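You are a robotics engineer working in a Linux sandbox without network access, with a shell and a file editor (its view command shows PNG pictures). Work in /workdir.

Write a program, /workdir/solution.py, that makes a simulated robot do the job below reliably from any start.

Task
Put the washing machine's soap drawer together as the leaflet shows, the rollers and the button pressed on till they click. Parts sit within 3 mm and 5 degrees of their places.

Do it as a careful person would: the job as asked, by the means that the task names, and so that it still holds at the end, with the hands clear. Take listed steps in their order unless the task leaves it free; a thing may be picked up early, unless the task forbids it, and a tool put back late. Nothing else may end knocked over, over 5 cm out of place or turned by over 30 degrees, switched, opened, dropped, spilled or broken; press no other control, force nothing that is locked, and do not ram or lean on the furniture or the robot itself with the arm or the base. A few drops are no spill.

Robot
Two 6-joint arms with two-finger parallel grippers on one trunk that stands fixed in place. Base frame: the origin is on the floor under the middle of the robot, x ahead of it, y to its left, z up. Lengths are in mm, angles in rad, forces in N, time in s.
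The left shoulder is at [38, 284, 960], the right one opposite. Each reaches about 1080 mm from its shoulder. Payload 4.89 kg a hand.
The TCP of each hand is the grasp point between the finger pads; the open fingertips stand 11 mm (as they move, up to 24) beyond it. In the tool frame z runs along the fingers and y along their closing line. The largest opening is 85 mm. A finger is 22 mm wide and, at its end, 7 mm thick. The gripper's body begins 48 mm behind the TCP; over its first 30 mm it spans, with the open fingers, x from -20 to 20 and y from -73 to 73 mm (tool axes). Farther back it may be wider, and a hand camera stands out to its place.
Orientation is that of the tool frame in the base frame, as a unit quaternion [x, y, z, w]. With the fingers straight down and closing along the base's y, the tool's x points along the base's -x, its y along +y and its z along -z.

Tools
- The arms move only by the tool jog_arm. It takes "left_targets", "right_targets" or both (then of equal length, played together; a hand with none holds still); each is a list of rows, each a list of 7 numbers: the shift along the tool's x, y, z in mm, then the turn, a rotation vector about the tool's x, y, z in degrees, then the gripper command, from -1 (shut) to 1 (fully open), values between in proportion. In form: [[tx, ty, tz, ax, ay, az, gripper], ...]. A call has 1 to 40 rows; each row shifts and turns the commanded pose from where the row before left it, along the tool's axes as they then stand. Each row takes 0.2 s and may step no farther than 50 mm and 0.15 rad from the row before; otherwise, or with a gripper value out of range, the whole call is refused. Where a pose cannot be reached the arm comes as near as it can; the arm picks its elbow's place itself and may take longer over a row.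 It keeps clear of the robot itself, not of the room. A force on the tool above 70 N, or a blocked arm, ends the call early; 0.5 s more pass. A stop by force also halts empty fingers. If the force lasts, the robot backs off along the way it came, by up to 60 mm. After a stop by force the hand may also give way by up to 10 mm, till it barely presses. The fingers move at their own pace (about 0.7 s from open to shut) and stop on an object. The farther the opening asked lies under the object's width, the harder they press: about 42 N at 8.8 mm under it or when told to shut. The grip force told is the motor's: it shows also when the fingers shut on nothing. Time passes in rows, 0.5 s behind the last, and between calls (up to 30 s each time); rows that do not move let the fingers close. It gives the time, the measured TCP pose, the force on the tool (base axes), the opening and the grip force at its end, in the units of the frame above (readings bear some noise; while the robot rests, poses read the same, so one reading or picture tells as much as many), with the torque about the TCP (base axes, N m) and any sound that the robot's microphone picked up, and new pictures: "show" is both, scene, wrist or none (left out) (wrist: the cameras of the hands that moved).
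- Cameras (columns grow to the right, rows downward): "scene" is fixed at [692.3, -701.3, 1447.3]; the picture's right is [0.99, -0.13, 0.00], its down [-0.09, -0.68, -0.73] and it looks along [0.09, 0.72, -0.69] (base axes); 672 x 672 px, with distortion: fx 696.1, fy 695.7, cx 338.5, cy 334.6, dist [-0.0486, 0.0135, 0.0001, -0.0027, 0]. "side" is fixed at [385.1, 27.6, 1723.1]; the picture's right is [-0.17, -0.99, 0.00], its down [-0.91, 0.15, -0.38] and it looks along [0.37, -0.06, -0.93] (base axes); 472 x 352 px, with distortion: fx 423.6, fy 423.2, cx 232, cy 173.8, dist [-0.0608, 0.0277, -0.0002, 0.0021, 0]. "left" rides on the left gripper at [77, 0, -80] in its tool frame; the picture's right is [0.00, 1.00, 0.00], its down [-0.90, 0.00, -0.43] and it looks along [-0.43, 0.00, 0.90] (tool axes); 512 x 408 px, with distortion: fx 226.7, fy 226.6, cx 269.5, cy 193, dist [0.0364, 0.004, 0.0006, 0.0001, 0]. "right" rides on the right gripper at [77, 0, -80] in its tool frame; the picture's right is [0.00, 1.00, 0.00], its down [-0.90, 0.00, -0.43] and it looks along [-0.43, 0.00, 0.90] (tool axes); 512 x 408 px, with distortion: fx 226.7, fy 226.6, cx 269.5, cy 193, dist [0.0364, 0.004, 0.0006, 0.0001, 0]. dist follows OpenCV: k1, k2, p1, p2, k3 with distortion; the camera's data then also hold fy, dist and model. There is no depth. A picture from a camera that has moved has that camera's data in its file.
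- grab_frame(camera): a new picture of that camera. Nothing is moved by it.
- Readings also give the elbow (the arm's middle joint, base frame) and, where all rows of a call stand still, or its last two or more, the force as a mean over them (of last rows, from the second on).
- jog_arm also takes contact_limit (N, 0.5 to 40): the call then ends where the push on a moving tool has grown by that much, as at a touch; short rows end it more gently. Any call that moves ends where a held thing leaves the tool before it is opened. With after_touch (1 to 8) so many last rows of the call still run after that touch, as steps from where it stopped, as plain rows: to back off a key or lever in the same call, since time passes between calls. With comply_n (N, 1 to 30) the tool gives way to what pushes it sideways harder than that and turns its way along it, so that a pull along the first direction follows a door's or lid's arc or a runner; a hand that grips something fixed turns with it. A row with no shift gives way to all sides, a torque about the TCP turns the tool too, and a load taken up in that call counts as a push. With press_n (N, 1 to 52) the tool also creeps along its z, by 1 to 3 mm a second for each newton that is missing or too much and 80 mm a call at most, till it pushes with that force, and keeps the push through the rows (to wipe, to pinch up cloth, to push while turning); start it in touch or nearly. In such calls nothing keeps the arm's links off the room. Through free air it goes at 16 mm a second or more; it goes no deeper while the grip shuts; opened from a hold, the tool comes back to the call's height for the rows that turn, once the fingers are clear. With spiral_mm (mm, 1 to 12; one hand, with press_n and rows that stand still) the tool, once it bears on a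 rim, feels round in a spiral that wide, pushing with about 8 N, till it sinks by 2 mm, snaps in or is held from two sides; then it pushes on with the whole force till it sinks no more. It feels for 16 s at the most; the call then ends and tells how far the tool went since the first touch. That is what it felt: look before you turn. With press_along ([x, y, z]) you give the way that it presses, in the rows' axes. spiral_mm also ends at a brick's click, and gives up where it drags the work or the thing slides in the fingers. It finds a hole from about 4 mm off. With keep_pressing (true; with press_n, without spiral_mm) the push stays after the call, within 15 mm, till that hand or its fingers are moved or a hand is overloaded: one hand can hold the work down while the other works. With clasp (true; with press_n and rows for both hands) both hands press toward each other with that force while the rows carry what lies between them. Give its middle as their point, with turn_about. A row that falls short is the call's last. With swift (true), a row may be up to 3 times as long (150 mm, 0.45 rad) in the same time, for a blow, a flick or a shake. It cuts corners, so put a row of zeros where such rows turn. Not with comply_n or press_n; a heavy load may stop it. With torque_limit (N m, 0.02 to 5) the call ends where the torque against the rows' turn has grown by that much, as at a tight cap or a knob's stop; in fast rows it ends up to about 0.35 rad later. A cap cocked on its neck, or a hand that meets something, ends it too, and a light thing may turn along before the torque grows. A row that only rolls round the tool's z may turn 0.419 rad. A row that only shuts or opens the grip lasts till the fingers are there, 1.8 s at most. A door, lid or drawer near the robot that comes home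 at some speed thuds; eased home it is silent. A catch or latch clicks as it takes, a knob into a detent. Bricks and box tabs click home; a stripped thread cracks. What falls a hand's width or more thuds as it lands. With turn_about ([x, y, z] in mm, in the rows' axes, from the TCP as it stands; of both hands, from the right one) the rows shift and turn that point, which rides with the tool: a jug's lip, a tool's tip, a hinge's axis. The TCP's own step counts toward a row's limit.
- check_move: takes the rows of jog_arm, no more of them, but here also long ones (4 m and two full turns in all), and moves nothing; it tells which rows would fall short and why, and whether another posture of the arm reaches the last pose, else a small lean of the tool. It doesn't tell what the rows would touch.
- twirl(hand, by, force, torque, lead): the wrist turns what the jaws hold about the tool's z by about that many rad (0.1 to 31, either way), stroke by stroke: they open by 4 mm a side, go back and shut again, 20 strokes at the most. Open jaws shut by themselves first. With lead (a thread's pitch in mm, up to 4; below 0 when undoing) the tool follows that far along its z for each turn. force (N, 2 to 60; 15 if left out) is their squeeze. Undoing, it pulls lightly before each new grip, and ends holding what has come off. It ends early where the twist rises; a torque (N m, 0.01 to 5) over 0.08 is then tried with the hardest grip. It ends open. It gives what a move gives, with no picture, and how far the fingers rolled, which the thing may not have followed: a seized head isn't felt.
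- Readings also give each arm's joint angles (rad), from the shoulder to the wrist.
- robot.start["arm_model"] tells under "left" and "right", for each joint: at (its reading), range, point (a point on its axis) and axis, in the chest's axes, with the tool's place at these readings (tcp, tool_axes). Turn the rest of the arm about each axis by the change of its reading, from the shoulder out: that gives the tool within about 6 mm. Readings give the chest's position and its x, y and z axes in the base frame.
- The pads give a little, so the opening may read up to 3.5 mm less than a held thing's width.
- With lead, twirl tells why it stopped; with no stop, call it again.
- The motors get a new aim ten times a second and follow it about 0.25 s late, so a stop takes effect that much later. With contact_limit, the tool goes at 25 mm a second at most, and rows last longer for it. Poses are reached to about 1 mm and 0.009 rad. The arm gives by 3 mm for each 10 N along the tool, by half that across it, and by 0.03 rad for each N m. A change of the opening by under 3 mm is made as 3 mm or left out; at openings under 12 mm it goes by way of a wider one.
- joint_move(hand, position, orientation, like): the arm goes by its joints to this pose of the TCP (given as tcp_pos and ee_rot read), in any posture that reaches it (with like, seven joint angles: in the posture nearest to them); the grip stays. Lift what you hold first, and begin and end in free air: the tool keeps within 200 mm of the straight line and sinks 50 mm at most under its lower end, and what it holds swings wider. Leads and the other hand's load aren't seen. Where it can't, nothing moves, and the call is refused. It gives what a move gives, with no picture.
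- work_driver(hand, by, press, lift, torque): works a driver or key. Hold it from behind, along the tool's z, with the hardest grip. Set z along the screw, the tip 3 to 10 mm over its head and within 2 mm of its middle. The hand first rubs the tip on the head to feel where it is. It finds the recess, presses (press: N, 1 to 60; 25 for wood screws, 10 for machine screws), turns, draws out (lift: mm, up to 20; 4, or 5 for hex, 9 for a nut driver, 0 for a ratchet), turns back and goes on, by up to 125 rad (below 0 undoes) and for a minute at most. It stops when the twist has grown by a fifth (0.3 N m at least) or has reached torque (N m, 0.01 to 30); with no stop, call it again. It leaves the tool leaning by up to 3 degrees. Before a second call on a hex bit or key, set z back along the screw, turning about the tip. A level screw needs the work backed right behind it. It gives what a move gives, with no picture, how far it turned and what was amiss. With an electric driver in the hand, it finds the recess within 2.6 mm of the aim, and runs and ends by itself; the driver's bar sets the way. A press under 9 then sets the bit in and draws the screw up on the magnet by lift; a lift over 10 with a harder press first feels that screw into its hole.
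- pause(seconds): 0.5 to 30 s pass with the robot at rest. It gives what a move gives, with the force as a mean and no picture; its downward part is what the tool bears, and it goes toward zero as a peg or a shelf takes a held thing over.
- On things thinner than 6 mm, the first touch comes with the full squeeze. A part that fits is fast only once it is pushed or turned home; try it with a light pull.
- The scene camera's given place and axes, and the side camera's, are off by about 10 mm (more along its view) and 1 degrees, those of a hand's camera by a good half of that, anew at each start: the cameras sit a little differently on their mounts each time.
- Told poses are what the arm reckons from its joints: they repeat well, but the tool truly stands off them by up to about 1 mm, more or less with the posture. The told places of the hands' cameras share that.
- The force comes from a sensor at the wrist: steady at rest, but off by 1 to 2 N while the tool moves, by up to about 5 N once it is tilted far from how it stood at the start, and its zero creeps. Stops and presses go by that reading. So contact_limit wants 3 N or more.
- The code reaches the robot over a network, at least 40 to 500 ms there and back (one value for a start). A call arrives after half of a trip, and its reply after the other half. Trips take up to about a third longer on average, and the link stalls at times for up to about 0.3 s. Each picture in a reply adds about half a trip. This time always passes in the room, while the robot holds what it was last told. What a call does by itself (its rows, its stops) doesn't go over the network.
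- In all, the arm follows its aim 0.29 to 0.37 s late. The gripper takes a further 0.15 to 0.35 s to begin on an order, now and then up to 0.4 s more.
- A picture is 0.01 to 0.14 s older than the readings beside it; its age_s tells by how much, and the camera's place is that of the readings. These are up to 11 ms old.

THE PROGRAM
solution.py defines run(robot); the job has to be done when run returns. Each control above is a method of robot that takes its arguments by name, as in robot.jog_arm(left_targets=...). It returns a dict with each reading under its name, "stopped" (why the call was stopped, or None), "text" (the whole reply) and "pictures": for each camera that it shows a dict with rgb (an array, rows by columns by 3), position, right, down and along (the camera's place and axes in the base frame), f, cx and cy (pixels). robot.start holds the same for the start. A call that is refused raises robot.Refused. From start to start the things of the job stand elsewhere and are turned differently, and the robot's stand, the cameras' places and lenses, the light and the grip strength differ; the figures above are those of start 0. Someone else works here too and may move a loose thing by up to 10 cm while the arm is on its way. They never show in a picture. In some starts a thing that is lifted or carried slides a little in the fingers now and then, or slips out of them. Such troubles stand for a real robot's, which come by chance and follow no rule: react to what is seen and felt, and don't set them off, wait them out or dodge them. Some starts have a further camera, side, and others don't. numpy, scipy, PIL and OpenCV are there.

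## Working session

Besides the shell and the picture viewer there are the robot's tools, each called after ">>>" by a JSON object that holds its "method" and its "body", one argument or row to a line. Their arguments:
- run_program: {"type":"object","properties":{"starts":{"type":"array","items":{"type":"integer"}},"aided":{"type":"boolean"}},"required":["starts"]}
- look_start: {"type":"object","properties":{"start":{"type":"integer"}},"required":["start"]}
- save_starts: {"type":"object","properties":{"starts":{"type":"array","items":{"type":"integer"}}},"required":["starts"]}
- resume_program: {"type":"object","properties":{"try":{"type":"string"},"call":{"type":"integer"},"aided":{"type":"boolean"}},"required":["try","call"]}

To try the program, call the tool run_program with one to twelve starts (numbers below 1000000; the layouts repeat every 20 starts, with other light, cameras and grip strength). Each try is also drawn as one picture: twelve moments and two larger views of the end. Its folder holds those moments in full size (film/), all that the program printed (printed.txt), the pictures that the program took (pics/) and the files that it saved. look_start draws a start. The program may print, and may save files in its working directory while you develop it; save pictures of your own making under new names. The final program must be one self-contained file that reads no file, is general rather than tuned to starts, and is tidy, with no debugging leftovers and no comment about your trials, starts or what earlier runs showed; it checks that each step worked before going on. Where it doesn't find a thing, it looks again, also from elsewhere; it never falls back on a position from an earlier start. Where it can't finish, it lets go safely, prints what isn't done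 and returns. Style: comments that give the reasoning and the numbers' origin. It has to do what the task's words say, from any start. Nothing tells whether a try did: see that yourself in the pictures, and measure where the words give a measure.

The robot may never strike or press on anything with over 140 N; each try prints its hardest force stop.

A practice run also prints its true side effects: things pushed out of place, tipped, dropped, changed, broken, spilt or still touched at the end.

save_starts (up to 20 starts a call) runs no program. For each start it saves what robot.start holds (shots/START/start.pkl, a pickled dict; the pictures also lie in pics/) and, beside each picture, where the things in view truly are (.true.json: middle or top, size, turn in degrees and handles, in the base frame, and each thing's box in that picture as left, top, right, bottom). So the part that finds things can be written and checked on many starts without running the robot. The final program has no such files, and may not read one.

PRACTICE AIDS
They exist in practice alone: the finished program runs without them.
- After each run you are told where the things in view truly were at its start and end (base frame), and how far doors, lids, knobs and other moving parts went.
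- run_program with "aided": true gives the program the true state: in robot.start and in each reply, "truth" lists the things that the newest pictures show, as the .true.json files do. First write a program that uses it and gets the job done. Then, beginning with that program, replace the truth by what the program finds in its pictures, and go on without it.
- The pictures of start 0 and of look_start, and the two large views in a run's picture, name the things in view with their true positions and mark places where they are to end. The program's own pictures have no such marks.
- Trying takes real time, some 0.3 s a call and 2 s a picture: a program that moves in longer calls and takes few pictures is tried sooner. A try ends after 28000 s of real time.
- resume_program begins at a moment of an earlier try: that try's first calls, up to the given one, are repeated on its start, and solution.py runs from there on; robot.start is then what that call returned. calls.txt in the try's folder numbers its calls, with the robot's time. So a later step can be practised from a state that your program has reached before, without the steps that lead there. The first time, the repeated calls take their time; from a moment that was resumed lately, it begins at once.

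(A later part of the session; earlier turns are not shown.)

```bash
cd /workdir && cat src/c_vision.py
```

```text
# ---------------------------------------------------------------------------
# Seeing
# ---------------------------------------------------------------------------

def tip_of(width):
    """How far the fingertips stand beyond the TCP: they swing on 57 mm links, 11 (open) to 24."""
    return 24 - 57 + math.sqrt(57 ** 2 - (width / 2 - 6.3) ** 2)


def hand_solids(width):
    """The gripper at this opening, in the tool frame: tapered pads, knuckles and body."""
    inner, tip = width / 2, tip_of(width)
    pad = np.vstack([box((-11, 11), (inner, inner + 7), (tip,)), box((-11, 11), (inner, inner + 15), (tip - 38,))])
    knuckle = np.vstack([box((-14, 14), (inner, inner + 22), (tip - 38,)),
                         box((-20, 20), (0.3 * inner + 4, 0.6 * inner + 48), (-62,))])
    return mirrored(pad, knuckle) + [box((-20, 20), (-0.3 * inner - 61, 0.3 * inner + 61), (-140, -55))]


HAND_SHAPES = {}


def hand_shape(width):
    width = round(width)
    if width not in HAND_SHAPES:
        HAND_SHAPES[width] = Shape(hand_solids(width), spacing=3.0)
    return HAND_SHAPES[width]


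class View:
    """A picture from a hand's camera. The hand's mount corrects the camera's told place."""

    def __init__(self, picture, hand, tool, width):
        self.rgb = picture["rgb"].astype(np.float32)
        self.focal = np.array([picture["f"], picture.get("fy", picture["f"])])
        self.centre = np.array([picture["cx"], picture["cy"]])
        self.dist = picture.get("dist", np.zeros(5))
        self.told = shift(*picture["position"])
        axes = np.c_[picture["right"], picture["down"], picture["along"]]
        self.told[:3, :3] = Rotation.from_matrix(axes).as_matrix()
        self.hand, self.tool, self.width = hand, tool, width

    @property
    def camera(self):
        return self.told @ self.hand.mount

    def project(self, points):
        local = apply(inv(self.camera), points)
        x, y = np.moveaxis(local[..., :2] / np.maximum(local[..., 2:], 1.0), -1, 0)
        k1, k2, p1, p2 = self.dist[:4]
        r2 = np.minimum(x * x + y * y, 9.0)
        scale = 1 + k1 * r2 + k2 * r2 * r2
        return np.stack([x * scale + 2 * p1 * x * y + p2 * (r2 + 2 * x * x),
                         y * scale + 2 * p2 * x * y + p1 * (r2 + 2 * y * y)], -1) * self.focal + self.centre

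    def sample(self, pixels, image=None):
        pixels = np.clip(pixels, -9, 9999).astype(np.float32)
        return cv2.remap(self.rgb if image is None else image, pixels[..., 0], pixels[..., 1],
                         cv2.INTER_LINEAR, borderMode=cv2.BORDER_REPLICATE)

    def shows(self, points, others=()):
        """Which points lie in the picture, behind neither the gripper nor one of the (shape, pose)."""
        pixels = self.project(points)
        seen = ((pixels > 4) & (pixels < np.array(self.rgb.shape[1::-1]) - 5)).all(1)
        eye = self.camera[:3, 3]
        for shape, pose, grow in [(hand_shape(self.width), self.tool, 1.5)] + [(*other, -0.15) for other in others]:
            into = inv(pose)
            seen[seen] = ~shape.hides(apply(into, eye), apply(into, points[seen]), grow)
        return seen


def measure_edges(shape, pose, view, reach, others=()):
    """Looks across each visible edge point, reach pixels either way, for the step in colour.

    Returns the points, the directions across them in the picture, how far off each step lies
    and its height.
    """
    eye = apply(inv(pose), view.camera[:3, 3])
    chosen = shape.edges_seen(eye)
    chosen = chosen[view.shows(apply(pose, shape.points[chosen]), others)]
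    if not len(chosen):
        return np.zeros((0, 3)), np.zeros((0, 2)), np.zeros(0), np.zeros(0)
    local, tangents = shape.points[chosen], shape.tangents[chosen]
    points = apply(pose, local)
    pixels = view.project(points)
    lengthwise = unit(view.project(apply(pose, local + 0.1 * tangents)) - pixels)
    across = lengthwise[:, ::-1] * [1, -1]

    # The light comes from above, so an upward face is brighter than the wall or gap beside it.
    # That tells apart the two sides of a thin wall, which lie only a few pixels from each other.
    first, second, up = shape.first[chosen], shape.second[chosen], pose[2, :3]
    swap = (second @ up > first @ up)[:, None]
    upper, lower = np.where(swap, second, first), np.where(swap, first, second)
    inward = upper * (upper * lower).sum(1, keepdims=True) - lower
    bright_side = np.sign(((view.project(apply(pose, local + 0.1 * inward)) - pixels) * across).sum(1))
    over_wall = (unit(eye - local) * lower).sum(1) > 0.1
    over_self = shape.hides(eye, local + 60 * unit(local - eye) - 0.6 * unit(inward))
    bright_side *= (upper @ up > 0.9) & ~shape.is_mark[chosen] & ~shape.is_smooth[chosen] & (over_wall | over_self)

    offsets = np.arange(-reach - 1.5, reach + 1.6, 0.5)
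    line = pixels[:, None] + offsets[:, None] * across[:, None]
    profile = sum(view.sample(line + k * lengthwise[:, None]) for k in (-1, 0, 1)) / 3
    slope = (profile[:, 4:] - profile[:, :-4] + 2 * (profile[:, 3:-1] - profile[:, 1:-3])) / 4
    offsets = offsets[2:-2]
    height = np.linalg.norm(slope, axis=2)
    height[slope.sum(2) * bright_side[:, None] < 0] = 0
    before, middle, after = height[:, :-2], height[:, 1:-1], height[:, 2:]
    merit = np.where((middle >= before) & (middle > after), np.sqrt(middle), 0) / (1 + (offsets[1:-1] / reach) ** 2)
    rows, best = np.arange(len(merit)), merit.argmax(1)
    before, middle, after = before[rows, best], middle[rows, best], after[rows, best]
    fraction = 0.5 * (after - before) / np.maximum(2 * middle - before - after, 1e-6)
    return points, across, offsets[1:-1][best] + 0.5 * np.clip(fraction, -1, 1), middle * (merit[rows, best] > 0)


class Fit:
    """A pose fitted to edges.

    sigma gives how far the pose may stray from the guess: in mm along, then in degrees about,
    the given axes. quality is the share of the visible edge points that were found in place.
    """

    def __init__(self, shape, guess, views, sigma, reaches=(5, 3, 2), others=(), axes=np.eye(3), prior=None):
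        spin = np.kron(np.eye(2), axes)
        stiffness = spin @ np.diag(1 / np.square(sigma)) @ spin.T
        prior = guess if prior is None else prior
        self.pose, self.quality, self.count = guess, 0.0, 0
        self.information = np.zeros((6, 6))
        for reach in np.repeat(reaches, 2):
            pivot = apply(self.pose, shape.middle)
            slopes, misses, heights = [], [], []
            for view in views:
                points, across, miss, height = measure_edges(shape, self.pose, view, reach, others)
                moves = np.stack([view.project(points + 0.1 * axis) - view.project(points) for axis in np.eye(3)], 1)
                per_mm = (moves * across[:, None]).sum(2) / 0.1
                slopes.append(np.c_[per_mm, np.radians(np.cross(points - pivot, per_mm))])
                misses.append(miss)
                heights.append(height)
            slopes, misses, heights = np.vstack(slopes), np.concatenate(misses), np.concatenate(heights)
            if len(misses) < 10:
                self.quality, self.count = 0.0, 0
                return
            strayed = step_between(prior, self.pose, shape.middle)
            step = np.zeros(6)
            for _ in range(4):
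                # Neighbouring points err alike, so each counts as if it were a pixel off.
                left = misses - slopes @ step
                weights = np.clip((heights - 2) / 12, 0, 1) / (1 + (left / (0.25 * reach)) ** 2)
                self.information = slopes.T @ (slopes * weights[:, None])
                step = np.linalg.solve(self.information + stiffness, slopes.T @ (weights * misses) - stiffness @ strayed)
            self.pose = nudged(self.pose, step, pivot)
            self.count = len(misses)
            self.quality = float(np.mean((np.abs(misses - slopes @ step) < 0.9) & (heights > 5)))
```

```bash
cd /workdir && cat src/d_search.py src/e_hand.py
```

```text
def ramp(values, low, high):
    return np.clip((values - low) / (high - low), 0, 1)


def colour_share(rgb, colour):
    """From 0 to 1, how well pixels suit a colour. The bands are wide, as light and cameras vary."""
    hsv = cv2.cvtColor(rgb.reshape(-1, 1, 3) / np.float32(255), cv2.COLOR_RGB2HSV).reshape(rgb.shape)
    hue, saturation, value = np.moveaxis(hsv, -1, 0)

    def near(middle, width):
        return ramp(np.abs((hue - middle + 180) % 360 - 180), width + 10, width)

    if colour == "blue":
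        return near(212, 18) * ramp(saturation, 0.18, 0.32)
    if colour == "pink":
        return near(332, 22) * ramp(saturation, 0.06, 0.16)
    if colour == "orange":
        return near(30, 18) * ramp(saturation, 0.35, 0.6) * ramp(value, 0.2, 0.4)
    if colour == "green":
        return near(135, 30) * ramp(saturation, 0.1, 0.22)
    if colour == "black":
        return ramp(value, 0.62, 0.42) * ramp(saturation * value, 0.14, 0.08)
    if colour == "grey":
        return ramp(saturation, 0.32, 0.2) * ramp(value, 0.1, 0.2) * ramp(value, 0.95, 0.8)
    return ramp(saturation * value, 0.22, 0.13) * ramp(saturation, 0.4, 0.28) * ramp(value, 0.25, 0.45)


DIRECTIONS = 8


def evidence(views, colour, xs, ys, z):
    """The views laid onto the plane at height z: a map for each edge direction, and one of colour.

    Only what really lies at that height falls on the same spot from every viewpoint.
    """
    grid = np.stack(np.broadcast_arrays(xs[None, :], ys[:, None], z), -1)
    total = np.zeros((DIRECTIONS + 1, *grid.shape[:2]), np.float32)
    seen_by = np.full(grid.shape[:2], 0.2, np.float32)
    for view in views:
        coarse = grid[::3, ::3]
        seen = view.shows(coarse.reshape(-1, 3)).reshape(coarse.shape[:2]).astype(np.float32)
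        if not seen.any():
            continue
        seen = cv2.resize(seen, grid.shape[1::-1])
        flat = view.sample(view.project(grid), cv2.GaussianBlur(view.rgb, (0, 0), 0.6))
        dx, dy = cv2.Sobel(flat, -1, 1, 0) / 4, cv2.Sobel(flat, -1, 0, 1) / 4
        xx, yy, xy = (dx * dx).sum(2), (dy * dy).sum(2), (dx * dy).sum(2)
        strength = ramp(np.sqrt(xx + yy), 8, 45) / (xx + yy + 1e-6)
        for k in range(DIRECTIONS):
            double = 2 * np.pi * k / DIRECTIONS
            agreement = np.maximum((yy - xx) * math.cos(double) - 2 * xy * math.sin(double), 0)
            total[k] += seen * cv2.GaussianBlur(strength * agreement ** 2 / (xx + yy + 1e-6), (3, 3), 0.6)
        total[-1] += seen * colour_share(flat, colour)
        seen_by += seen
    return total / seen_by


def candidates(shape, colour, rest, yaws, views, area, count, taken=()):
    """The best matches of the shape's outline from above, lying as in rest, within (x0, x1, y0, y1).

    The ground that the (shape, pose) in taken stand on is left out.
    """
    cell = 1.5 if shape.radius < 60 else 2.5
    into = inv(rest)
    eye = apply(into, apply(rest, shape.middle) + 600 * UP)
    chosen = shape.edges_seen(eye)
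    chosen = chosen[np.abs(shape.tangents[chosen] @ rest[2, :3]) < 0.3]
    chosen = chosen[::max(1, len(chosen) // 90)]
    edges, tangents = apply(rest, shape.points[chosen]), shape.tangents[chosen] @ rest[:3, :3].T
    skin = apply(rest, shape.skin_seen(eye))
    skin = skin[::max(1, len(skin) // 20)]
    # The colour should stop at the outline, so it counts against a match a little way outside.
    corners, outward = apply(rest, shape.corners), ring(1, 0, count=16)
    outside = corners[(corners @ outward.T).argmax(0)] + 9 * outward
    outside[:, 2] = corners[:, 2].max()
    points = np.vstack([edges, skin, outside])
    weights = np.concatenate([np.full(len(group), share / len(group))
                              for group, share in ((edges, 0.65), (skin, 0.35), (outside, -0.35))])

    margin = int(np.hypot(*points[:, :2].T).max() / cell) + 2
    xs = np.arange(area[0] - margin * cell, area[1] + (margin + 1) * cell, cell)
    ys = np.arange(area[2] - margin * cell, area[3] + (margin + 1) * cell, cell)
    top = points[:, 2].max()
    levels, level = np.unique(top - 4 * np.round((top - points[:, 2]) / 4), return_inverse=True)
    maps = [evidence(views, colour, xs, ys, z) for z in levels]
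    rows, columns = len(ys) - 2 * margin, len(xs) - 2 * margin
    best, best_yaw = np.zeros((rows, columns), np.float32), np.zeros((rows, columns))
    for yaw in yaws:
        cells = np.round(apply(turn(z=yaw), points)[:, :2] / cell).astype(int) + margin
        angles = np.arctan2(tangents[:, 1], tangents[:, 0]) + math.radians(yaw)
        channels = np.r_[np.round(angles / np.pi * DIRECTIONS).astype(int) % DIRECTIONS, np.full(len(points) - len(edges), -1)]
        score = np.zeros_like(best)
        for (column, row), k, channel, weight in zip(cells, level, channels, weights):
            score += np.float32(weight) * maps[k][channel, row:row + rows, column:column + columns]
        best_yaw[score > best] = yaw
        best = np.maximum(best, score)
    for other, pose in taken:
        outline = (apply(pose, other.corners)[:, :2] - [xs[margin], ys[margin]]) / cell
        outline = cv2.convexHull(outline.round().astype(np.int32))
        cv2.polylines(cv2.fillConvexPoly(best, outline, 0), [outline], True, 0, int(14 / cell))
    found = []
    for _ in range(count):
        row, column = np.unravel_index(best.argmax(), best.shape)
        if best[row, column] < 0.15:
            break
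        found.append(shift(xs[column + margin], ys[row + margin]) @ turn(z=best_yaw[row, column]) @ rest)
        cv2.circle(best, (int(column), int(row)), int(12 / cell), 0, -1)
    return found


def find_trays(views, area, table):
    """(shape, pose) of the big green rectangles."""
    xs, ys = np.arange(area[0] - 60, area[1] + 60, 2.0), np.arange(area[2] - 60, area[3] + 60, 2.0)
    green = (evidence(views, "green", xs, ys, table + 10)[-1] > 0.25).astype(np.uint8)
    green = cv2.morphologyEx(cv2.medianBlur(green, 3), cv2.MORPH_CLOSE, np.ones((5, 5)))
    trays = []
    for outline in cv2.findContours(green, cv2.RETR_EXTERNAL, cv2.CHAIN_APPROX_NONE)[0]:
        middle, size, angle = cv2.minAreaRect((outline[:, 0] * 2 + [xs[0], ys[0]]).astype(np.float32))
        if min(size) > 150:
            trays.append((tray(size[0] / 2 + 1, size[1] / 2 + 1), shift(*middle, table) @ turn(z=angle)))
    return trays


def colour_match(shape, colour, pose, views, others=()):
    """How well the shape's visible faces have the colour."""
    shares = []
    for view in views:
        points = apply(pose, shape.skin_seen(apply(inv(pose), view.camera[:3, 3])))
        points = points[view.shows(points, others)]
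        if len(points):
            shares.append(colour_share(view.sample(view.project(points)[None]), colour)[0])
    return float(np.concatenate(shares).mean()) if shares else 0.0


def surround_match(shape, colour, pose, views):
    """How much of the ground just outside the shape's outline has the colour too."""
    shares = [np.zeros(1)]
    for view in views:
        outline = cv2.convexHull(view.project(apply(pose, shape.corners)).round().astype(np.int32))
        band = cv2.polylines(np.zeros(view.rgb.shape[:2], np.uint8), [outline], True, 1, 13)
        cv2.polylines(cv2.fillConvexPoly(band, outline, 0), [outline], True, 0, 5)
        if band.any():
            shares.append(colour_share(view.rgb[band > 0], colour))
    return float(np.concatenate(shares).mean())


def calibrate(hand, sightings):
    """Sets the hand's camera mount from (view, shell pose in that camera's frame) pairs.

    The shell stands still and level, so the right mount is the one under which all sightings
    agree. Returns the shell's pose and by how much (mm) each sighting is left in disagreement.
    """
    view, local = sightings[-1]
    rough = view.camera @ local

    def unpack(x):
        return shift(*x[:3]) @ turn(*x[3:6]), shift(*x[6:9]) @ turn(z=x[9])

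    def disagreements(x):
        mount, shell = unpack(x)
        return np.array([step_between(shell, view.told @ mount @ local, SHELL.middle) for view, local in sightings])

    def residuals(x):
        # A sighting is good to about 0.3 mm and 0.1 degrees; a mount is off by some mm and under a degree.
        return np.r_[(disagreements(x) / [0.3, 0.3, 0.3, 0.1, 0.1, 0.05]).ravel(), x[:6] / [6, 6, 10, 0.7, 0.7, 0.7]]

    start = np.r_[hand.mount[:3, 3], rotvec(hand.mount), rough[:3, 3], yaw_of(rough)]
    solution = least_squares(residuals, start, loss="soft_l1").x
    hand.mount, shell = unpack(solution)
    return shell, np.linalg.norm(disagreements(solution)[:, :3], axis=1)


# ---------------------------------------------------------------------------
# Moving
# ---------------------------------------------------------------------------

DOWN = turn(y=180)      # fingers straight down, closing along y, the camera on the robot's side
OPEN = 85.0
CAMERA = np.array([77.0, 0.0, -80.0])  # in the tool frame
LONGEST_STRETCH = 0.98  # share of the straight arm's length; it leaves the elbow bent by 0.4 rad
WIDEST_ROLL = 165.0     # the last joint's range is 175 degrees either way


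def lean_of(tool):
    """The rotation vector that leans fingers from straight down to where they point."""
    axis = np.cross(-UP, tool[:3, 2])
    return unit(axis) * math.degrees(math.atan2(np.linalg.norm(axis), -tool[2, 2]))


def heading_of(tool):
    return yaw_of(turn(*-lean_of(tool)) @ tool @ DOWN)


def posed(position, yaw=0.0, lean=(0.0, 0.0, 0.0)):
    return shift(*position) @ turn(*lean) @ turn(z=yaw) @ DOWN


class Hand:
    """One arm with its gripper and camera."""

    def __init__(self, robot, name):
        self.robot, self.name = robot, name
        self.side = 1 if name == "left" else -1
        model = robot.start["arm_model"][name]
        points, level_axis = np.array(model["point"]), np.array(model["axis"][1])
        self.base = points[0] + robot.start["chest position"]
        self.offset = abs((points[5] - points[0]) @ level_axis)
        self.upper, self.fore = (np.linalg.norm(np.cross(points[b] - points[a], level_axis)) for a, b in ((1, 3), (3, 4)))
        self.wrist_link = np.linalg.norm(np.cross(points[6] - points[5], model["axis"][6]))
        self.length = abs((model["tcp"] - points[5]) @ model["axis"][6])
        self.mount = np.eye(4)
        self.table = TABLE
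        self.read(robot.start)
        self.aim = self.tool  # the commanded pose, from which each call's rows count
        self.opening = min(self.width, OPEN)

    def read(self, reply):
        self.tool = shift(*reply[self.name + "_tcp_pos"])
        self.tool[:3, :3] = Rotation.from_quat(reply[self.name + "_ee_rot"]).as_matrix()
        self.width = reply[self.name + "_grip_width"]
        self.squeeze = reply[self.name + "_gripper_force"]
        self.force = np.array(reply[self.name + "_force"])
        self.torque = np.array(reply[self.name + "_torque"])
        self.reply = reply
        return reply

    def posture(self, tool):
        """For this tool pose: how stretched the arm is, the last joint's roll, and the arm's joints."""
        wrist = apply(tool, [0, 0, -self.length])
        x, y = (wrist - self.base)[:2]
        heading = math.atan2(y, x) + self.side * math.asin(min(1.0, self.offset / math.hypot(x, y)))
        ahead = np.array([math.cos(heading), math.sin(heading), 0.0])
        sideways = np.cross(UP, ahead)
        link = unit(np.cross(tool[:3, 2], sideways))
        inner_wrist = wrist - self.wrist_link * link
        forearm_end = inner_wrist + self.side * self.offset * sideways
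        span = np.linalg.norm(forearm_end - self.base)
        line = (forearm_end - self.base) / span
        part = (span ** 2 + self.upper ** 2 - self.fore ** 2) / (2 * span)
        elbow = self.base + part * line + math.sqrt(max(self.upper ** 2 - part ** 2, 0)) * np.cross(line, sideways)
        roll = math.degrees(math.atan2(-tool[:3, 1] @ link, -tool[:3, 0] @ link))
        return span / (self.upper + self.fore), roll, [elbow, forearm_end, inner_wrist, wrist, apply(tool, [0, 0, -70])]

    def reaches(self, tool):
        stretch, roll, _ = self.posture(tool)
        return stretch <= LONGEST_STRETCH and abs(roll) <= WIDEST_ROLL

    def within_reach(self, tool):
        """The pose, drawn level toward the shoulder as far as need be."""
        inward = unit((self.base - tool[:3, 3]) * [1, 1, 0])
        while self.posture(tool)[0] > LONGEST_STRETCH and np.linalg.norm((tool[:3, 3] - self.base)[:2]) > 400:
            tool = shift(*4 * inward) @ tool
        return tool

    def coordinates(self, tool):
        """Position, yaw (counted the way that the last joint has to turn) and the lean in the yawed axes.

        Between two poses with the same lean in these terms, what the hand holds stays upright.
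        """
        yaw = heading_of(tool)
        yaw += 360 * round((self.posture(tool)[1] - 20 * self.side - yaw) / 360)
        return np.r_[tool[:3, 3], yaw, lean_of(turn(z=-yaw) @ tool)]

    def rows(self, poses, speed=220.0):
        """jog_arm rows through these poses at speed mm/s. A row lasts 0.2 s."""
        rows, last = [], self.aim
        for goal in poses:
            start = self.coordinates(last)
            way = self.coordinates(goal) - start
            count = math.ceil(max(np.linalg.norm(way[:3]) / (0.2 * speed),
                                  (abs(way[3]) + np.linalg.norm(way[4:])) / 8.0, 1))
            for k in range(1, count + 1):
                at = start + way * k / count
                pose = shift(*at[:3]) @ turn(z=at[3]) @ turn(*at[4:]) @ DOWN
                rows.append(self.row(inv(last) @ pose))
                last = pose
        return rows

    def row(self, step=np.eye(4)):
        return [*step[:3, 3].tolist(), *rotvec(step).tolist(), 2 * self.opening / OPEN - 1]

    def jog(self, rows, **options):
        """Plays the rows, 40 to a call. Returns why the arm stopped early, if it did."""
        for first in range(0, len(rows), 40):
            batch, last_call = rows[first:first + 40], first + 40 >= len(rows)
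            settings = {key: value for key, value in options.items() if last_call or key != "show"}
            reply = self.read(self.robot.jog_arm(**{self.name + "_targets": batch}, **settings))
            for row in batch:
                self.aim = self.aim @ shift(*row[:3]) @ turn(*row[3:6])
            astray = np.linalg.norm(self.tool[:3, 3] - self.aim[:3, 3]) > 8 + np.linalg.norm(self.force)
            if reply["stopped"] or astray or "press_n" in options:
                self.aim = self.tool
            if reply["stopped"]:
                return reply["stopped"]
        return None

    def move(self, *poses, speed=220.0, rest=0, **options):
        return self.jog(self.rows(poses, speed) + [self.row()] * rest, **options)

    def grip(self, opening):
        self.opening = float(np.clip(opening, 0, OPEN))
        self.jog([self.row()] * 2)

    def look(self, *poses, speed=220.0):
        """Goes through the poses, comes to rest and takes a picture."""
        self.move(*poses, speed=speed, rest=1, show="wrist")
        pictures = self.reply.get("pictures") or {}
        if self.name not in pictures:
            pictures = self.robot.grab_frame(camera=self.name)["pictures"]
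        # The joints' play scatters the tool round the commanded pose, so a running mean tells where that is.
        self.aim = nudged(self.aim, 0.35 * step_between(self.aim, self.tool, np.zeros(3)), self.aim[:3, 3])
        return View(pictures[self.name], self, self.tool, self.width)

    def viewing(self, point, tool, height, slant=10.0):
        """A pose turned like tool, with the TCP at that height, whose camera sees the point.

        slant is the line of sight's angle from the fingers; from about 28 degrees on they hide things.
        """
        sight = tool[:3, :3] @ [-math.sin(math.radians(slant)), 0, math.cos(math.radians(slant))]
        offset = tool[:3, :3] @ CAMERA
        pose = tool.copy()
        pose[:3, 3] = point + sight * (height + offset[2] - point[2]) / sight[2] - offset
        return self.within_reach(pose)

    def route(self, goal, height):
        """The way to the goal: straight up to the height, across, and straight down."""
        up, over = (shift(z=max(height - pose[2, 3], 0)) @ pose for pose in (self.aim, goal))
        way = [self.within_reach(up)] * bool(up[2, 3] > self.aim[2, 3] + 3)
        return way + [self.within_reach(over)] * bool(over[2, 3] > goal[2, 3] + 3) + [goal]
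```

```bash
cd /workdir && cat src/f_bench.py src/g_plan.py
```

```text
# ---------------------------------------------------------------------------
# Where things are
# ---------------------------------------------------------------------------

BENCH = (540.0, 1020.0, -520.0, 640.0)  # the part of the bench that the arms can work on: x0, x1, y0, y1


class Trouble(Exception):
    """A step did not work out."""


def around(pose, reach):
    x, y = pose[:2, 3]
    return x - reach, x + reach, y - reach, y + reach


def labels_match(pose, views):
    """How well the pockets' floors show their colours, which tells the shell's front from its rear."""
    shares = []
    for view in views:
        for colour, x in POCKETS.items():
            points = apply(pose, box(x + np.linspace(-18, 18, 5), np.linspace(-13, 13, 4), (FLOOR + 1,)))
            points = points[view.shows(points, [(SHELL, pose)])]
            if len(points):
                shares.append(colour_share(view.sample(view.project(points)[None]), colour)[0])
    return float(np.concatenate(shares).mean()) if shares else 0.0


def sight_shell(view):
    """The empty shell's fit in one picture from a camera whose mount is not known yet, or None."""
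    sigma = (15, 15, 15, 1.5, 1.5, 5)
    fits = [Fit(SHELL, guess @ turn(z=flip), [view], sigma)
            for guess in candidates(SHELL, "white", shift(z=TABLE), range(0, 360, 3), [view], BENCH, 2)
            for flip in (0, 180)]
    if not fits:
        return None
    # The long walls match almost as well when shifted along themselves.
    best = max(fits, key=lambda fit: fit.quality + 0.3 * labels_match(fit.pose, [view]))
    best = max((Fit(SHELL, best.pose @ shift(x=x), [view], sigma) for x in (-12, 0, 12)), key=lambda fit: fit.quality)
    return best if best.quality > 0.55 and best.count > 200 and labels_match(best.pose, [view]) > 0.4 else None


class Bench:
    """The two hands and what they know about the things before them."""

    def __init__(self, robot):
        self.hands = [Hand(robot, "left"), Hand(robot, "right")]
        self.shell = Thing("shell", SHELL, "white", 1)
        self.trays = []
        self.parts = leaflet_order(self.shell)

    def solids(self, *but):
        """(shape, pose) of all that has been found."""
        return [(thing.shape, thing.pose) for thing in [self.shell] + self.parts
                if thing.pose is not None and thing not in but]

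    def park(self, hand):
        """Out of the other arm's way, and off the bench."""
        rest = posed((520, 470 * hand.side, 1000))
        if np.abs(hand.aim - rest).max() > 5:
            hand.move(*hand.route(rest, 900))

    def use(self, hand):
        for other in self.hands:
            if other is not hand:
                self.park(other)

    def sweep(self, hand):
        """Pictures of the hand's half of the bench from five places, ending near the middle."""
        self.use(hand)
        ys = (450, 400, 270, 140, 80) if hand.side > 0 else (-380, -340, -230, -110, -50)
        return [hand.look(*hand.route(hand.within_reach(posed((x, y, 980))), 900))
                for x, y in zip((640, 860, 760, 640, 850), ys)]

    def calibrate(self, hand, views):
        """Finds the shell in the pictures, then sees it from all round to learn the camera's mount."""
        sighted = [(fit.quality * fit.count, fit.pose, view) for view in views for fit in [sight_shell(view)] if fit]
        if not sighted and self.shell.pose is None:
            raise Trouble("the shell was not found")
        sightings, taken = [], []
        if sighted:
            _, self.shell.pose, view = max(sighted, key=lambda entry: entry[0])
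            sightings.append((view, inv(view.camera) @ self.shell.pose))
        # Rolling the hand shows the mount's errors across the fingers, leaning it those along them.
        for yaw, lean in ((0, (0, -22, 0)), (0, (20, 0, 0)), (0, (-20, 0, 0)), (0, (0, 14, 0)),
                          (65, (0, -10, 0)), (120, (0, -10, 0)), (-65, (0, -10, 0)), (-120, (0, -10, 0))):
            middle = apply(self.shell.pose, SHELL.middle)
            view = hand.look(hand.viewing(middle, posed(middle, yaw * hand.side, lean), 910, slant=6))
            fit = Fit(SHELL, self.shell.pose, [view], (10, 10, 10, 1.5, 1.5, 2), (10, 6, 3, 2))
            if fit.quality < 0.6:
                fit = sight_shell(view)
            if fit:
                sightings.append((view, inv(view.camera) @ fit.pose))
                self.shell.pose, misses = calibrate(hand, sightings)
            taken.append(view)
        hand.table = self.shell.pose[2, 3]
        note("calib", hand.name, misses, self.shell.pose, hand.mount)
        return taken

    def fit(self, thing, guess, views, slack=4.0, held=()):
        """The thing's fit near the guess, with a merit that also counts its colour.

        It is taken to stand level, unless a tilt (it may rest on a tray's rim) fits clearly better.
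        """
        middle = apply(guess, thing.shape.middle)
        others = [(shape, pose) for shape, pose in self.solids(thing)
                  if np.linalg.norm(apply(pose, shape.middle) - middle) < shape.radius + thing.shape.radius + 60]
        others += held
        outline = apply(guess, thing.shape.points[::7])
        views = sorted(views, key=lambda view: np.linalg.norm(view.camera[:3, 3] - middle)
                       / (view.shows(outline, others).mean() + 0.01))[:5]
        angle = min(8.0, math.degrees(slack / thing.shape.radius))
        fit = Fit(thing.shape, guess, views, (slack, slack, 3, 0.05, 0.05, angle), (5, 3, 2), others)
        if isinstance(thing, Part) and fit.quality > 0.2:
            tilted = Fit(thing.shape, fit.pose, views, (3, 3, 3, 8, 8, 4), (4, 3, 2), others)
            if tilted.quality > fit.quality + 0.04 and np.linalg.norm(rotvec(tilted.pose @ inv(fit.pose))[:2]) > 3:
                fit = tilted
        fit.colour = colour_match(thing.shape, thing.colour, fit.pose, views, others)
        fit.merit = (fit.quality * min(1.0, fit.colour / 0.55) * min(1.0, fit.count / 30)
                     * (1 - 0.5 * surround_match(thing.shape, thing.colour, fit.pose, views)))
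        return fit

    def overlaps(self, thing, pose):
        """Whether the thing would take up the room of another."""
        inside = apply(pose, thing.shape.skin - 1.4 * thing.shape.skin_normals)
        return any(np.mean(shape.depth(apply(inv(other), inside)) > 0) > 0.04 for shape, other in self.solids(thing))

    def search(self, part, views, area):
        """All fits of the part standing upright in the area, the best first."""
        rest = shift(z=views[0].hand.table + FLOOR / 2)
        big = part.shape.radius > 60
        yaws = np.arange(0, 360 / part.fold, 2 if big else 6) if part.fold < ROUND else [0]
        guesses = candidates(part.shape, part.colour, rest, yaws, views, area, 2 if big else 8, self.solids(part))
        if part.fold == 1:
            guesses += [guess @ turn(z=180) for guess in guesses]
        fits = [self.fit(part, guess, views) for guess in guesses]
        return sorted((fit for fit in fits if not self.overlaps(part, fit.pose)), key=lambda fit: -fit.merit)

    def find_loose(self, views):
        """Finds the trays and all parts that are still to be fitted."""
        self.trays = find_trays(views, BENCH, self.shell.pose[2, 3])
        loose = [part for part in self.parts if not part.fitted]
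        for part in loose:
            part.pose = None
        # Big and brightly coloured parts first: their holes and walls could pass for the small plain ones.
        for part in sorted(loose, key=lambda part: (part.colour in ("grey", "black") or part.shape is TUBE,
                                                    -len(part.shape.skin))):
            fits = self.search(part, views, BENCH)
            note("find", part.name, [(f.merit, f.quality, f.colour, f.count, f.pose) for f in fits[:2]])
            if fits and fits[0].merit > 0.35:
                part.pose = fits[0].pose

# ---------------------------------------------------------------------------
# Choosing a grasp
# ---------------------------------------------------------------------------

GAP = 6.0  # room on either side of a part while the fingers come down or leave
ARM = Shape([box((50, 100), (-26, 26), (-112, -60)), lathe((45, -110), (60, -130), (60, -220), count=12)], spacing=5.0)


def clearance(tool, width, solids, table):
    """The least room (mm) between the gripper with its camera, and the bench with the solids on it."""
    shape = hand_shape(width)
    points = apply(tool, np.vstack([shape.points, shape.skin, ARM.points, ARM.skin]))
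    room = points[:, 2].min() - table
    for shape, pose in solids:
        corners = apply(pose, shape.corners)
        near = points[((points > corners.min(0) - 8) & (points < corners.max(0) + 8)).all(1)]
        if len(near):
            room = min(room, -shape.depth(apply(inv(pose), near)).max())
    return room


def grasps(part):
    """(cost, tool pose in the part's frame, width): deep and upright ones cost least.

    The fingers may pitch about their closing line, which takes the wrist nearer to the shoulder.
    """
    for point, closing, width in part.pinches:
        for sign in (1,) if part.fold > 1 else (1, -1):
            facing = turn(z=math.degrees(math.atan2(-sign * closing[0], sign * closing[1]))) @ DOWN
            for pitch in range(-40, 41, 8):
                for depth in (13, 10, 7.5, 5.5, 4):
                    # The lower corner of a pitched fingertip goes that deep below the pinch point.
                    beyond = (depth - 11 * abs(math.sin(math.radians(pitch)))) / math.cos(math.radians(pitch))
                    if beyond > -1:
                        tool = shift(*point) @ facing @ turn(y=pitch) @ shift(z=beyond - tip_of(width))
                        yield abs(pitch) / 12 + 10 / (beyond + 4), tool, width


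class Plan:
    """One hand's way to take a part and to set it down: the part goes to host.pose @ seat."""

    def __init__(self, hand, grasp, width, pick_turn, seat, short):
        self.hand, self.grasp, self.width = hand, grasp, width
        self.pick_turn, self.seat, self.short = pick_turn, seat, short


def pose_cost(bench, hand, tool):
    """Infinite out of reach, and high with a stretched arm, a wound-up wrist or the camera far ahead."""
    stretch, roll, _ = hand.posture(shift(z=30) @ tool)
    if stretch > LONGEST_STRETCH - 0.006 or abs(roll) > WIDEST_ROLL - 5:
        return math.inf
    # The leaflet stands close behind the things and slopes away by over 0.6 mm for each mm of height.
    camera = apply(tool, CAMERA)
    ahead = camera[0] + 25 - tool[0, 3] - 0.6 * (camera[2] - 25 - hand.table)
    return 25 * max(stretch - 0.93, 0) + (roll / 120) ** 2 + max(ahead - 25, 0) / 12


def best_turn(bench, hand, part, pose, grasp, width, solids, shorts=(0,)):
    """The cheapest of the part's like poses for this grasp: (cost, turn, how far short to let go)."""
    options = sorted((pose_cost(bench, hand, pose @ like @ grasp) + short / 4, k, short)
                     for k, like in enumerate(part.turns) for short in shorts)
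    best = (math.inf, None, 0)
    for cost, k, short in options:
        if cost >= best[0]:
            break
        tool = shift(z=short) @ pose @ part.turns[k] @ grasp
        room = clearance(tool, width + 2 * GAP, solids, hand.table)
        if room > 1:
            room = min(room, clearance(tool, width, solids, hand.table))
        if room > 1 and cost + 4 / room - 1 < best[0]:
            best = (cost + max(4 / room - 1, 0), part.turns[k], short)
    return best


def choose_plan(bench, part, hands):
    """The cheapest plan that is in reach and clear of everything at both ends, or None."""
    solids = bench.solids(part) + bench.trays
    seat = part.host.pose @ part.seat
    shorts = sorted({0, min(2.5, part.spare), part.spare / 2, part.spare})
    best, least = None, math.inf
    for cost, grasp, width in sorted(grasps(part), key=lambda option: option[0]):
        for hand in hands:
            if cost >= least:
                return best
            pick_cost, pick_turn, _ = best_turn(bench, hand, part, part.pose, grasp, width, solids)
            if cost + pick_cost < least:
                place_cost, place_turn, short = best_turn(bench, hand, part, seat, grasp, width, solids, shorts)
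                if cost + pick_cost + place_cost < least:
                    least = cost + pick_cost + place_cost
                    best = Plan(hand, grasp, width, pick_turn, part.seat @ place_turn, short)
                    best.cost = least
    return best
```

```bash
cd /workdir && cat src/h_job.py; cat mk.sh dbg.py exp3.py dev.py lg.sh
```

```text
# ---------------------------------------------------------------------------
# The job
# ---------------------------------------------------------------------------

CLEAR = 88.0  # the tallest thing, the panel on its tray, is 72 high


def lowest(shape, pose):
    return apply(pose, shape.corners)[:, 2].min()


class Job(Bench):

    def survey(self):
        views = []
        for hand in self.hands:
            sweep = self.sweep(hand)
            self.calibrate(hand, sweep)
            views += sweep
        self.find_loose(views)

    def look_round(self, hand, point, height=210.0):
        """Three pictures of the point from different sides."""
        self.use(hand)
        return [hand.look(*self.travel(hand, hand.viewing(point, posed(point, yaw, (0, -10, 0)), hand.table + height, 4)))
                for yaw in (-55 * hand.side, 0, 55 * hand.side)]

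    def look_for(self, part, near):
        """Looks for a loose part round the place where it was last, then all over the bench."""
        hand = min(self.hands, key=lambda hand: np.linalg.norm(near[:2, 3] - hand.base[:2]))
        hand.opening = OPEN
        fits = self.search(part, self.look_round(hand, near[:3, 3]), around(near, 130))
        note("look for", part.name, [(f.merit, f.quality, f.colour, f.count, f.pose) for f in fits[:2]])
        if fits and fits[0].merit > 0.5:
            part.pose = fits[0].pose
        else:
            self.find_loose([view for hand in self.hands for view in self.sweep(hand)])

    def set_pose(self, thing, pose):
        """Notes a thing's pose; what is fitted in it goes along."""
        for part in self.parts:
            if part.fitted and part.host is thing:
                self.set_pose(part, pose @ inv(thing.pose) @ part.pose)
        thing.pose = pose

    def travel(self, hand, goal, below=35.0):
        """The way to the goal, with what hangs so far below the TCP passing over everything."""
        return hand.route(goal, hand.table + CLEAR + below)

    def refit_shell(self, views, held=()):
        others = [(part.shape, part.pose) for part in self.parts if part.fitted] + list(held)
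        fit = Fit(SHELL, self.shell.pose, views, (3, 3, 1, 0.15, 0.15, 1.5), (5, 3, 2), others)
        note("shell", fit.quality, fit.count, step_between(self.shell.pose, fit.pose, SHELL.middle))
        if fit.quality < 0.55:
            raise Trouble("the shell is not where it was")
        self.set_pose(self.shell, fit.pose)

    def refit_fitted(self, part, views, held=()):
        fit = Fit(part.shape, part.pose, views, (1, 1, 0.3, 0.1, 0.1, 1.5), (3, 2), self.solids(part) + list(held))
        note("host", part.name, fit.quality, fit.count, inv(part.host.pose) @ fit.pose)
        if fit.quality > 0.5:
            self.set_pose(part, fit.pose)

    def refit_held(self, part, held, view, sigma):
        """The part's pose in the tool frame, from a picture."""
        fit = Fit(part.shape, view.tool @ held, [view], sigma, (6, 3, 2), axes=view.tool[:3, :3])
        now = inv(view.tool) @ fit.pose
        note("held", fit.quality, fit.count, colour_match(part.shape, part.colour, fit.pose, [view]),
             step_between(held, now, apply(inv(held), np.zeros(3))), view.width)
        return now

    def pick(self, part, plan):
        hand = plan.hand
        self.use(hand)
        hand.opening = OPEN
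        grasp = plan.pick_turn @ plan.grasp
        middle = apply(part.pose, part.shape.middle)
        views = [hand.look(*self.travel(hand, hand.viewing(middle, part.pose @ grasp, hand.table + 125, slant=14)))]
        for _ in range(2):
            fit = self.fit(part, part.pose, views)
            note("pick", part.name, fit.merit, fit.count, fit.pose)
            if fit.merit < 0.4:
                raise Trouble("the %s is not where it was" % part.name)
            part.pose = fit.pose
            rise = apply(part.pose, part.shape.corners)[:, 2].max() + 30 - (part.pose @ grasp)[2, 3]
            if len(views) == 1:
                views.append(hand.look(*self.travel(hand, shift(z=rise) @ part.pose @ grasp)))
        hand.opening = plan.width + 2 * GAP
        hand.move(shift(z=rise) @ part.pose @ grasp, rest=3)
        stopped = hand.move(part.pose @ grasp, speed=25, contact_limit=5)
        note("down", stopped, step_between(part.pose @ grasp, hand.tool, np.zeros(3)), hand.force)
        if stopped:
            raise Trouble("the fingers met something")
        hand.grip(plan.width - 10)
        note("gripped", hand.width, hand.squeeze, hand.force)
        if not plan.width - 4.5 < hand.width < plan.width + 1.5:
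            raise Trouble("the %s is not in the fingers" % part.name)
        held = inv(plan.grasp)
        lift = hand.table + CLEAR - lowest(part.shape, part.pose)
        part.pose = None
        stopped = hand.move(shift(z=20) @ hand.aim, speed=50)
        view = hand.look(hand.within_reach(shift(z=lift - 20) @ hand.aim))
        note("lifted", stopped, hand.reply["stopped"], hand.force)
        return self.refit_held(part, held, view, (1.5, 0.7, 1.5, 1, 2, 0.7))

    def place(self, part, plan, held):
        hand = plan.hand
        below = hand.tool[2, 3] - lowest(part.shape, hand.tool @ held)

        def over_seat(height):
            return shift(z=height) @ part.host.pose @ plan.seat @ inv(held)

        views = []
        for height in (max(part.entry + 15, hand.table + CLEAR - (part.host.pose @ part.seat)[2, 3]), part.entry + 5):
            view = hand.look(*self.travel(hand, hand.within_reach(over_seat(height)), below)) if not views else hand.look(over_seat(height), speed=80)
            views = [view]
            held = self.refit_held(part, held, view, (0.7, 0.3, 0.7, 0.3, 1.0, 0.3))
            occluder = [(part.shape, view.tool @ held)]
            self.refit_shell(views, occluder)
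            if part.host is not self.shell:
                self.refit_fitted(part.host, views, occluder)
        hand.move(over_seat(part.entry + 4), speed=25, rest=1)
        stopped = hand.move(over_seat(-2), speed=15, contact_limit=6)
        off = inv(part.host.pose @ plan.seat) @ hand.tool @ held
        note("lowered", stopped, off, hand.force, hand.reply["text"] if part.clicks else "")
        down = (hand.aim[:3, :3].T @ -UP).tolist()
        for k in range(40):
            hand.move(shift(z=-2) @ hand.aim, speed=12, rest=1)
            off = inv(part.host.pose @ plan.seat) @ hand.tool @ held
            note("  step", off, hand.force, hand.reply["stopped"], [l for l in hand.reply["text"].split("\n") if not l.startswith(("left", "right", "chest", "clock"))])
            if hand.force[2] > (45 if off[2, 3] > 0.5 else 30) or "click" in hand.reply["text"] or off[2, 3] < -4:
                break
            if part.clicks and k % 3 == 2:
                view = hand.look()
                fit = Fit(SHELL, self.shell.pose, [view], (5, 5, 5, 5, 5, 2), (8, 5, 3, 2))
                note("shell now", fit.quality, fit.pose)
                if tilt_of(fit.pose) > 4:
                    break
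        hand.move(hand.tool, speed=20)
        view = hand.look()
        held = self.refit_held(part, held, view, (0.7, 0.3, 2, 0.3, 2.0, 0.3))
        note("end", inv(part.host.pose @ plan.seat) @ hand.tool @ held)
        part.pose = hand.tool @ held
        hand.grip(plan.width + 2 * GAP)
        hand.move(hand.within_reach(shift(z=45) @ hand.aim), speed=80)
        part.pose = part.host.pose @ plan.seat
        self.verify(part, hand)

    def verify(self, part, hand):
        hand.opening = OPEN
        middle = apply(part.pose, part.shape.middle)
        views = [hand.look(*self.travel(hand, hand.viewing(middle, hand.aim, hand.table + 130, slant=slant)))
                 for slant in (32, 5)]
        self.refit_shell(views, [(part.shape, part.pose)])
        fit = Fit(part.shape, part.host.pose @ part.seat, views, (2, 2, 4, 3, 3, 3), (6, 3, 2), self.solids(part))
        note("verify", part.name, fit.quality, fit.count, inv(part.host.pose @ part.seat) @ fit.pose)
        part.pose, part.fitted = fit.pose, True
#!/bin/bash
cat /workdir/src/*.py "$@" > /workdir/solution.py

# ---- development only ----
import pickle, time
np.set_printoptions(precision=2, suppress=True, linewidth=220)
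def _f(a):
    if isinstance(a, np.ndarray) and a.shape == (4, 4):
        if a[2, 2] < -0.3: return '<%.1f %.1f %.1f yaw %.1f lean %s>' % (*a[:3, 3], yaw_of(turn(*-lean_of(a)) @ a @ DOWN), lean_of(a)[:2].round(1))
        return '<%.2f %.2f %.2f yaw %.2f rv %s>' % (*a[:3, 3], yaw_of(a), rotvec(a @ turn(0, 0, -yaw_of(a)))[:2])
    if isinstance(a, (float, np.floating)): return '%.2f' % a
    if isinstance(a, (tuple, list)): return '(' + ' '.join(_f(b) for b in a) + ')'
    return str(a)
VIEWS = []
LOG = open("log.txt", "w")
def note(*a): print('[%d]' % (len(VIEWS) - 1), *[_f(b) for b in a], file=LOG, flush=True)
_vi = View.__init__
def _init(self, picture, hand, tool, width):
    _vi(self, picture, hand, tool, width)
    self.index = len(VIEWS)
    VIEWS.append(dict(picture, hand=hand.name, tcp=tool[:3, 3].copy(), R=tool[:3, :3].copy(), w=width, mount=hand.mount.copy(),
                      truth=hand.reply.get('truth') if hasattr(hand, 'reply') else None))
View.__init__ = _init
def dump(**extra): pickle.dump(dict(views=VIEWS, **extra), open('D.pkl', 'wb'))
class Counting:
    def __init__(s, robot): s._r = robot; s.n = 0; s.start = robot.start; s.Refused = robot.Refused
    def __getattr__(s, name):
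        f = getattr(s._r, name)
        def call(*a, **k):
            s.n += 1; return f(*a, **k)
        return call
STATES = {}
def checkpoint(b, tag):
    n = b.hands[0].robot.n
    STATES[n] = dict(tag=tag, hands=[{k: getattr(h, k) for k in ('mount', 'table', 'aim', 'opening')} for h in b.hands], shell=b.shell.pose,
                     parts=[(p.pose, p.fitted) for p in b.parts], trays=b.trays)
    STATES[n]['trays'] = [(s.corners.max(0)[:2], p) for s, p in b.trays]
    note('checkpoint', n, tag); pickle.dump(STATES, open('S.pkl', 'wb'))
def restore(b, run, n):
    s = pickle.load(open('/workdir/runs/%s/S.pkl' % run, 'rb'))[n]
    for h, d in zip(b.hands, s['hands']): h.__dict__.update(d)
    b.shell.pose = s['shell']; b.trays = [(tray(*c), p) for c, p in s['trays']]
    for p, (pose, f) in zip(b.parts, s['parts']): p.pose, p.fitted = pose, f
    b.hands[0].robot.n = n
RESUME=("010_start12",28)
def run(robot):
    b=Job(Counting(robot));s0=None
    try:
        if RESUME: restore(b,*RESUME)
        else: b.survey()
        s0=b.shell.pose
        for p in b.parts:
            if p.fitted: continue
            checkpoint(b,p.name)
            for k in range(3):
                plan=choose_plan(b,p,b.hands);note('=====',p.name,plan.hand.name,plan.cost,plan.grasp)
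                near=p.pose
                try: held=b.pick(p,plan);break
                except Trouble as e: note('TROUBLE',e);b.look_for(p,near)
            b.place(p,plan,held)
    except Trouble as e: print('TROUBLE',e)
    finally:
        dump(mounts={h.name:h.mount for h in b.hands},shell=b.shell.pose,shell0=s0)
import glob,pickle,sys,time,types
for f in sorted(glob.glob('/workdir/src/*.py')): exec(compile(open(f).read(),f,'exec'))
from mont import mont
np.set_printoptions(precision=2,suppress=True,linewidth=200)
class H:
    def __init__(s): s.mount=np.eye(4)
def mkview(p,hands):
    T=shift(*p['tcp']);T[:3,:3]=p['R'];return View(p,hands[p['hand']],T,p['w'])
def draw(view,items,s=2,crop=None,reach=2,hand=False):
    im=cv2.resize(view.rgb[:,:,::-1].clip(0,255).astype(np.uint8),None,fx=s,fy=s,interpolation=cv2.INTER_CUBIC)
    allp=[]
    for sh,pose in items:
        pts,ac,miss,h=measure_edges(sh,pose,view,reach,[o for o in items if o[1] is not pose])
        if not len(pts): continue
        for q,m,hh in zip(view.project(pts),miss,h):
            c=(0,255,0) if abs(m)<0.9 and hh>5 else (0,0,255);allp.append(q)
            cv2.circle(im,tuple(((q+0.5)*s-0.5).round().astype(int).tolist()),1,c,-1)
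    if hand:
        sh=hand_shape(view.width)
        for q in view.project(apply(view.tool,sh.points[sh.edges_seen(apply(inv(view.tool),view.camera[:3,3]))])): cv2.circle(im,tuple(((q+0.5)*s-0.5).round().astype(int).tolist()),1,(0,255,255),-1)
    if crop and allp:
        c=((np.min(allp,0)+np.max(allp,0))/2*s).astype(int);im=cv2.getRectSubPix(im,(crop,crop),(float(c[0]),float(c[1])))
    return np.ascontiguousarray(im[::-1,::-1])
def ps(T): return '(%.2f %.2f %.2f) yaw %.2f rv %s'%(*T[:3,3],yaw_of(T),rotvec(T@turn(0,0,-yaw_of(T)))[:2])
def note(*a): pass
class FakeRobot: pass
def load(run,start=0):
    D=pickle.load(open(f'/workdir/runs/{run}/D.pkl','rb'))
    r=FakeRobot();r.start=pickle.load(open(f'/workdir/shots/{start}/start.pkl','rb'))
    b=Bench(r);hs={h.name:h for h in b.hands}
    for n,h in hs.items(): h.mount=D['mounts'][n];h.table=739.9
    return b,[mkview(p,hs) for p in D['views']],D
#!/bin/bash
sed 's/stopped in row.*tool got/STOP/; s/ None \[\]//; s/ None ()//' /workdir/runs/$1*/log.txt | cut -c1-${2:-200}
```

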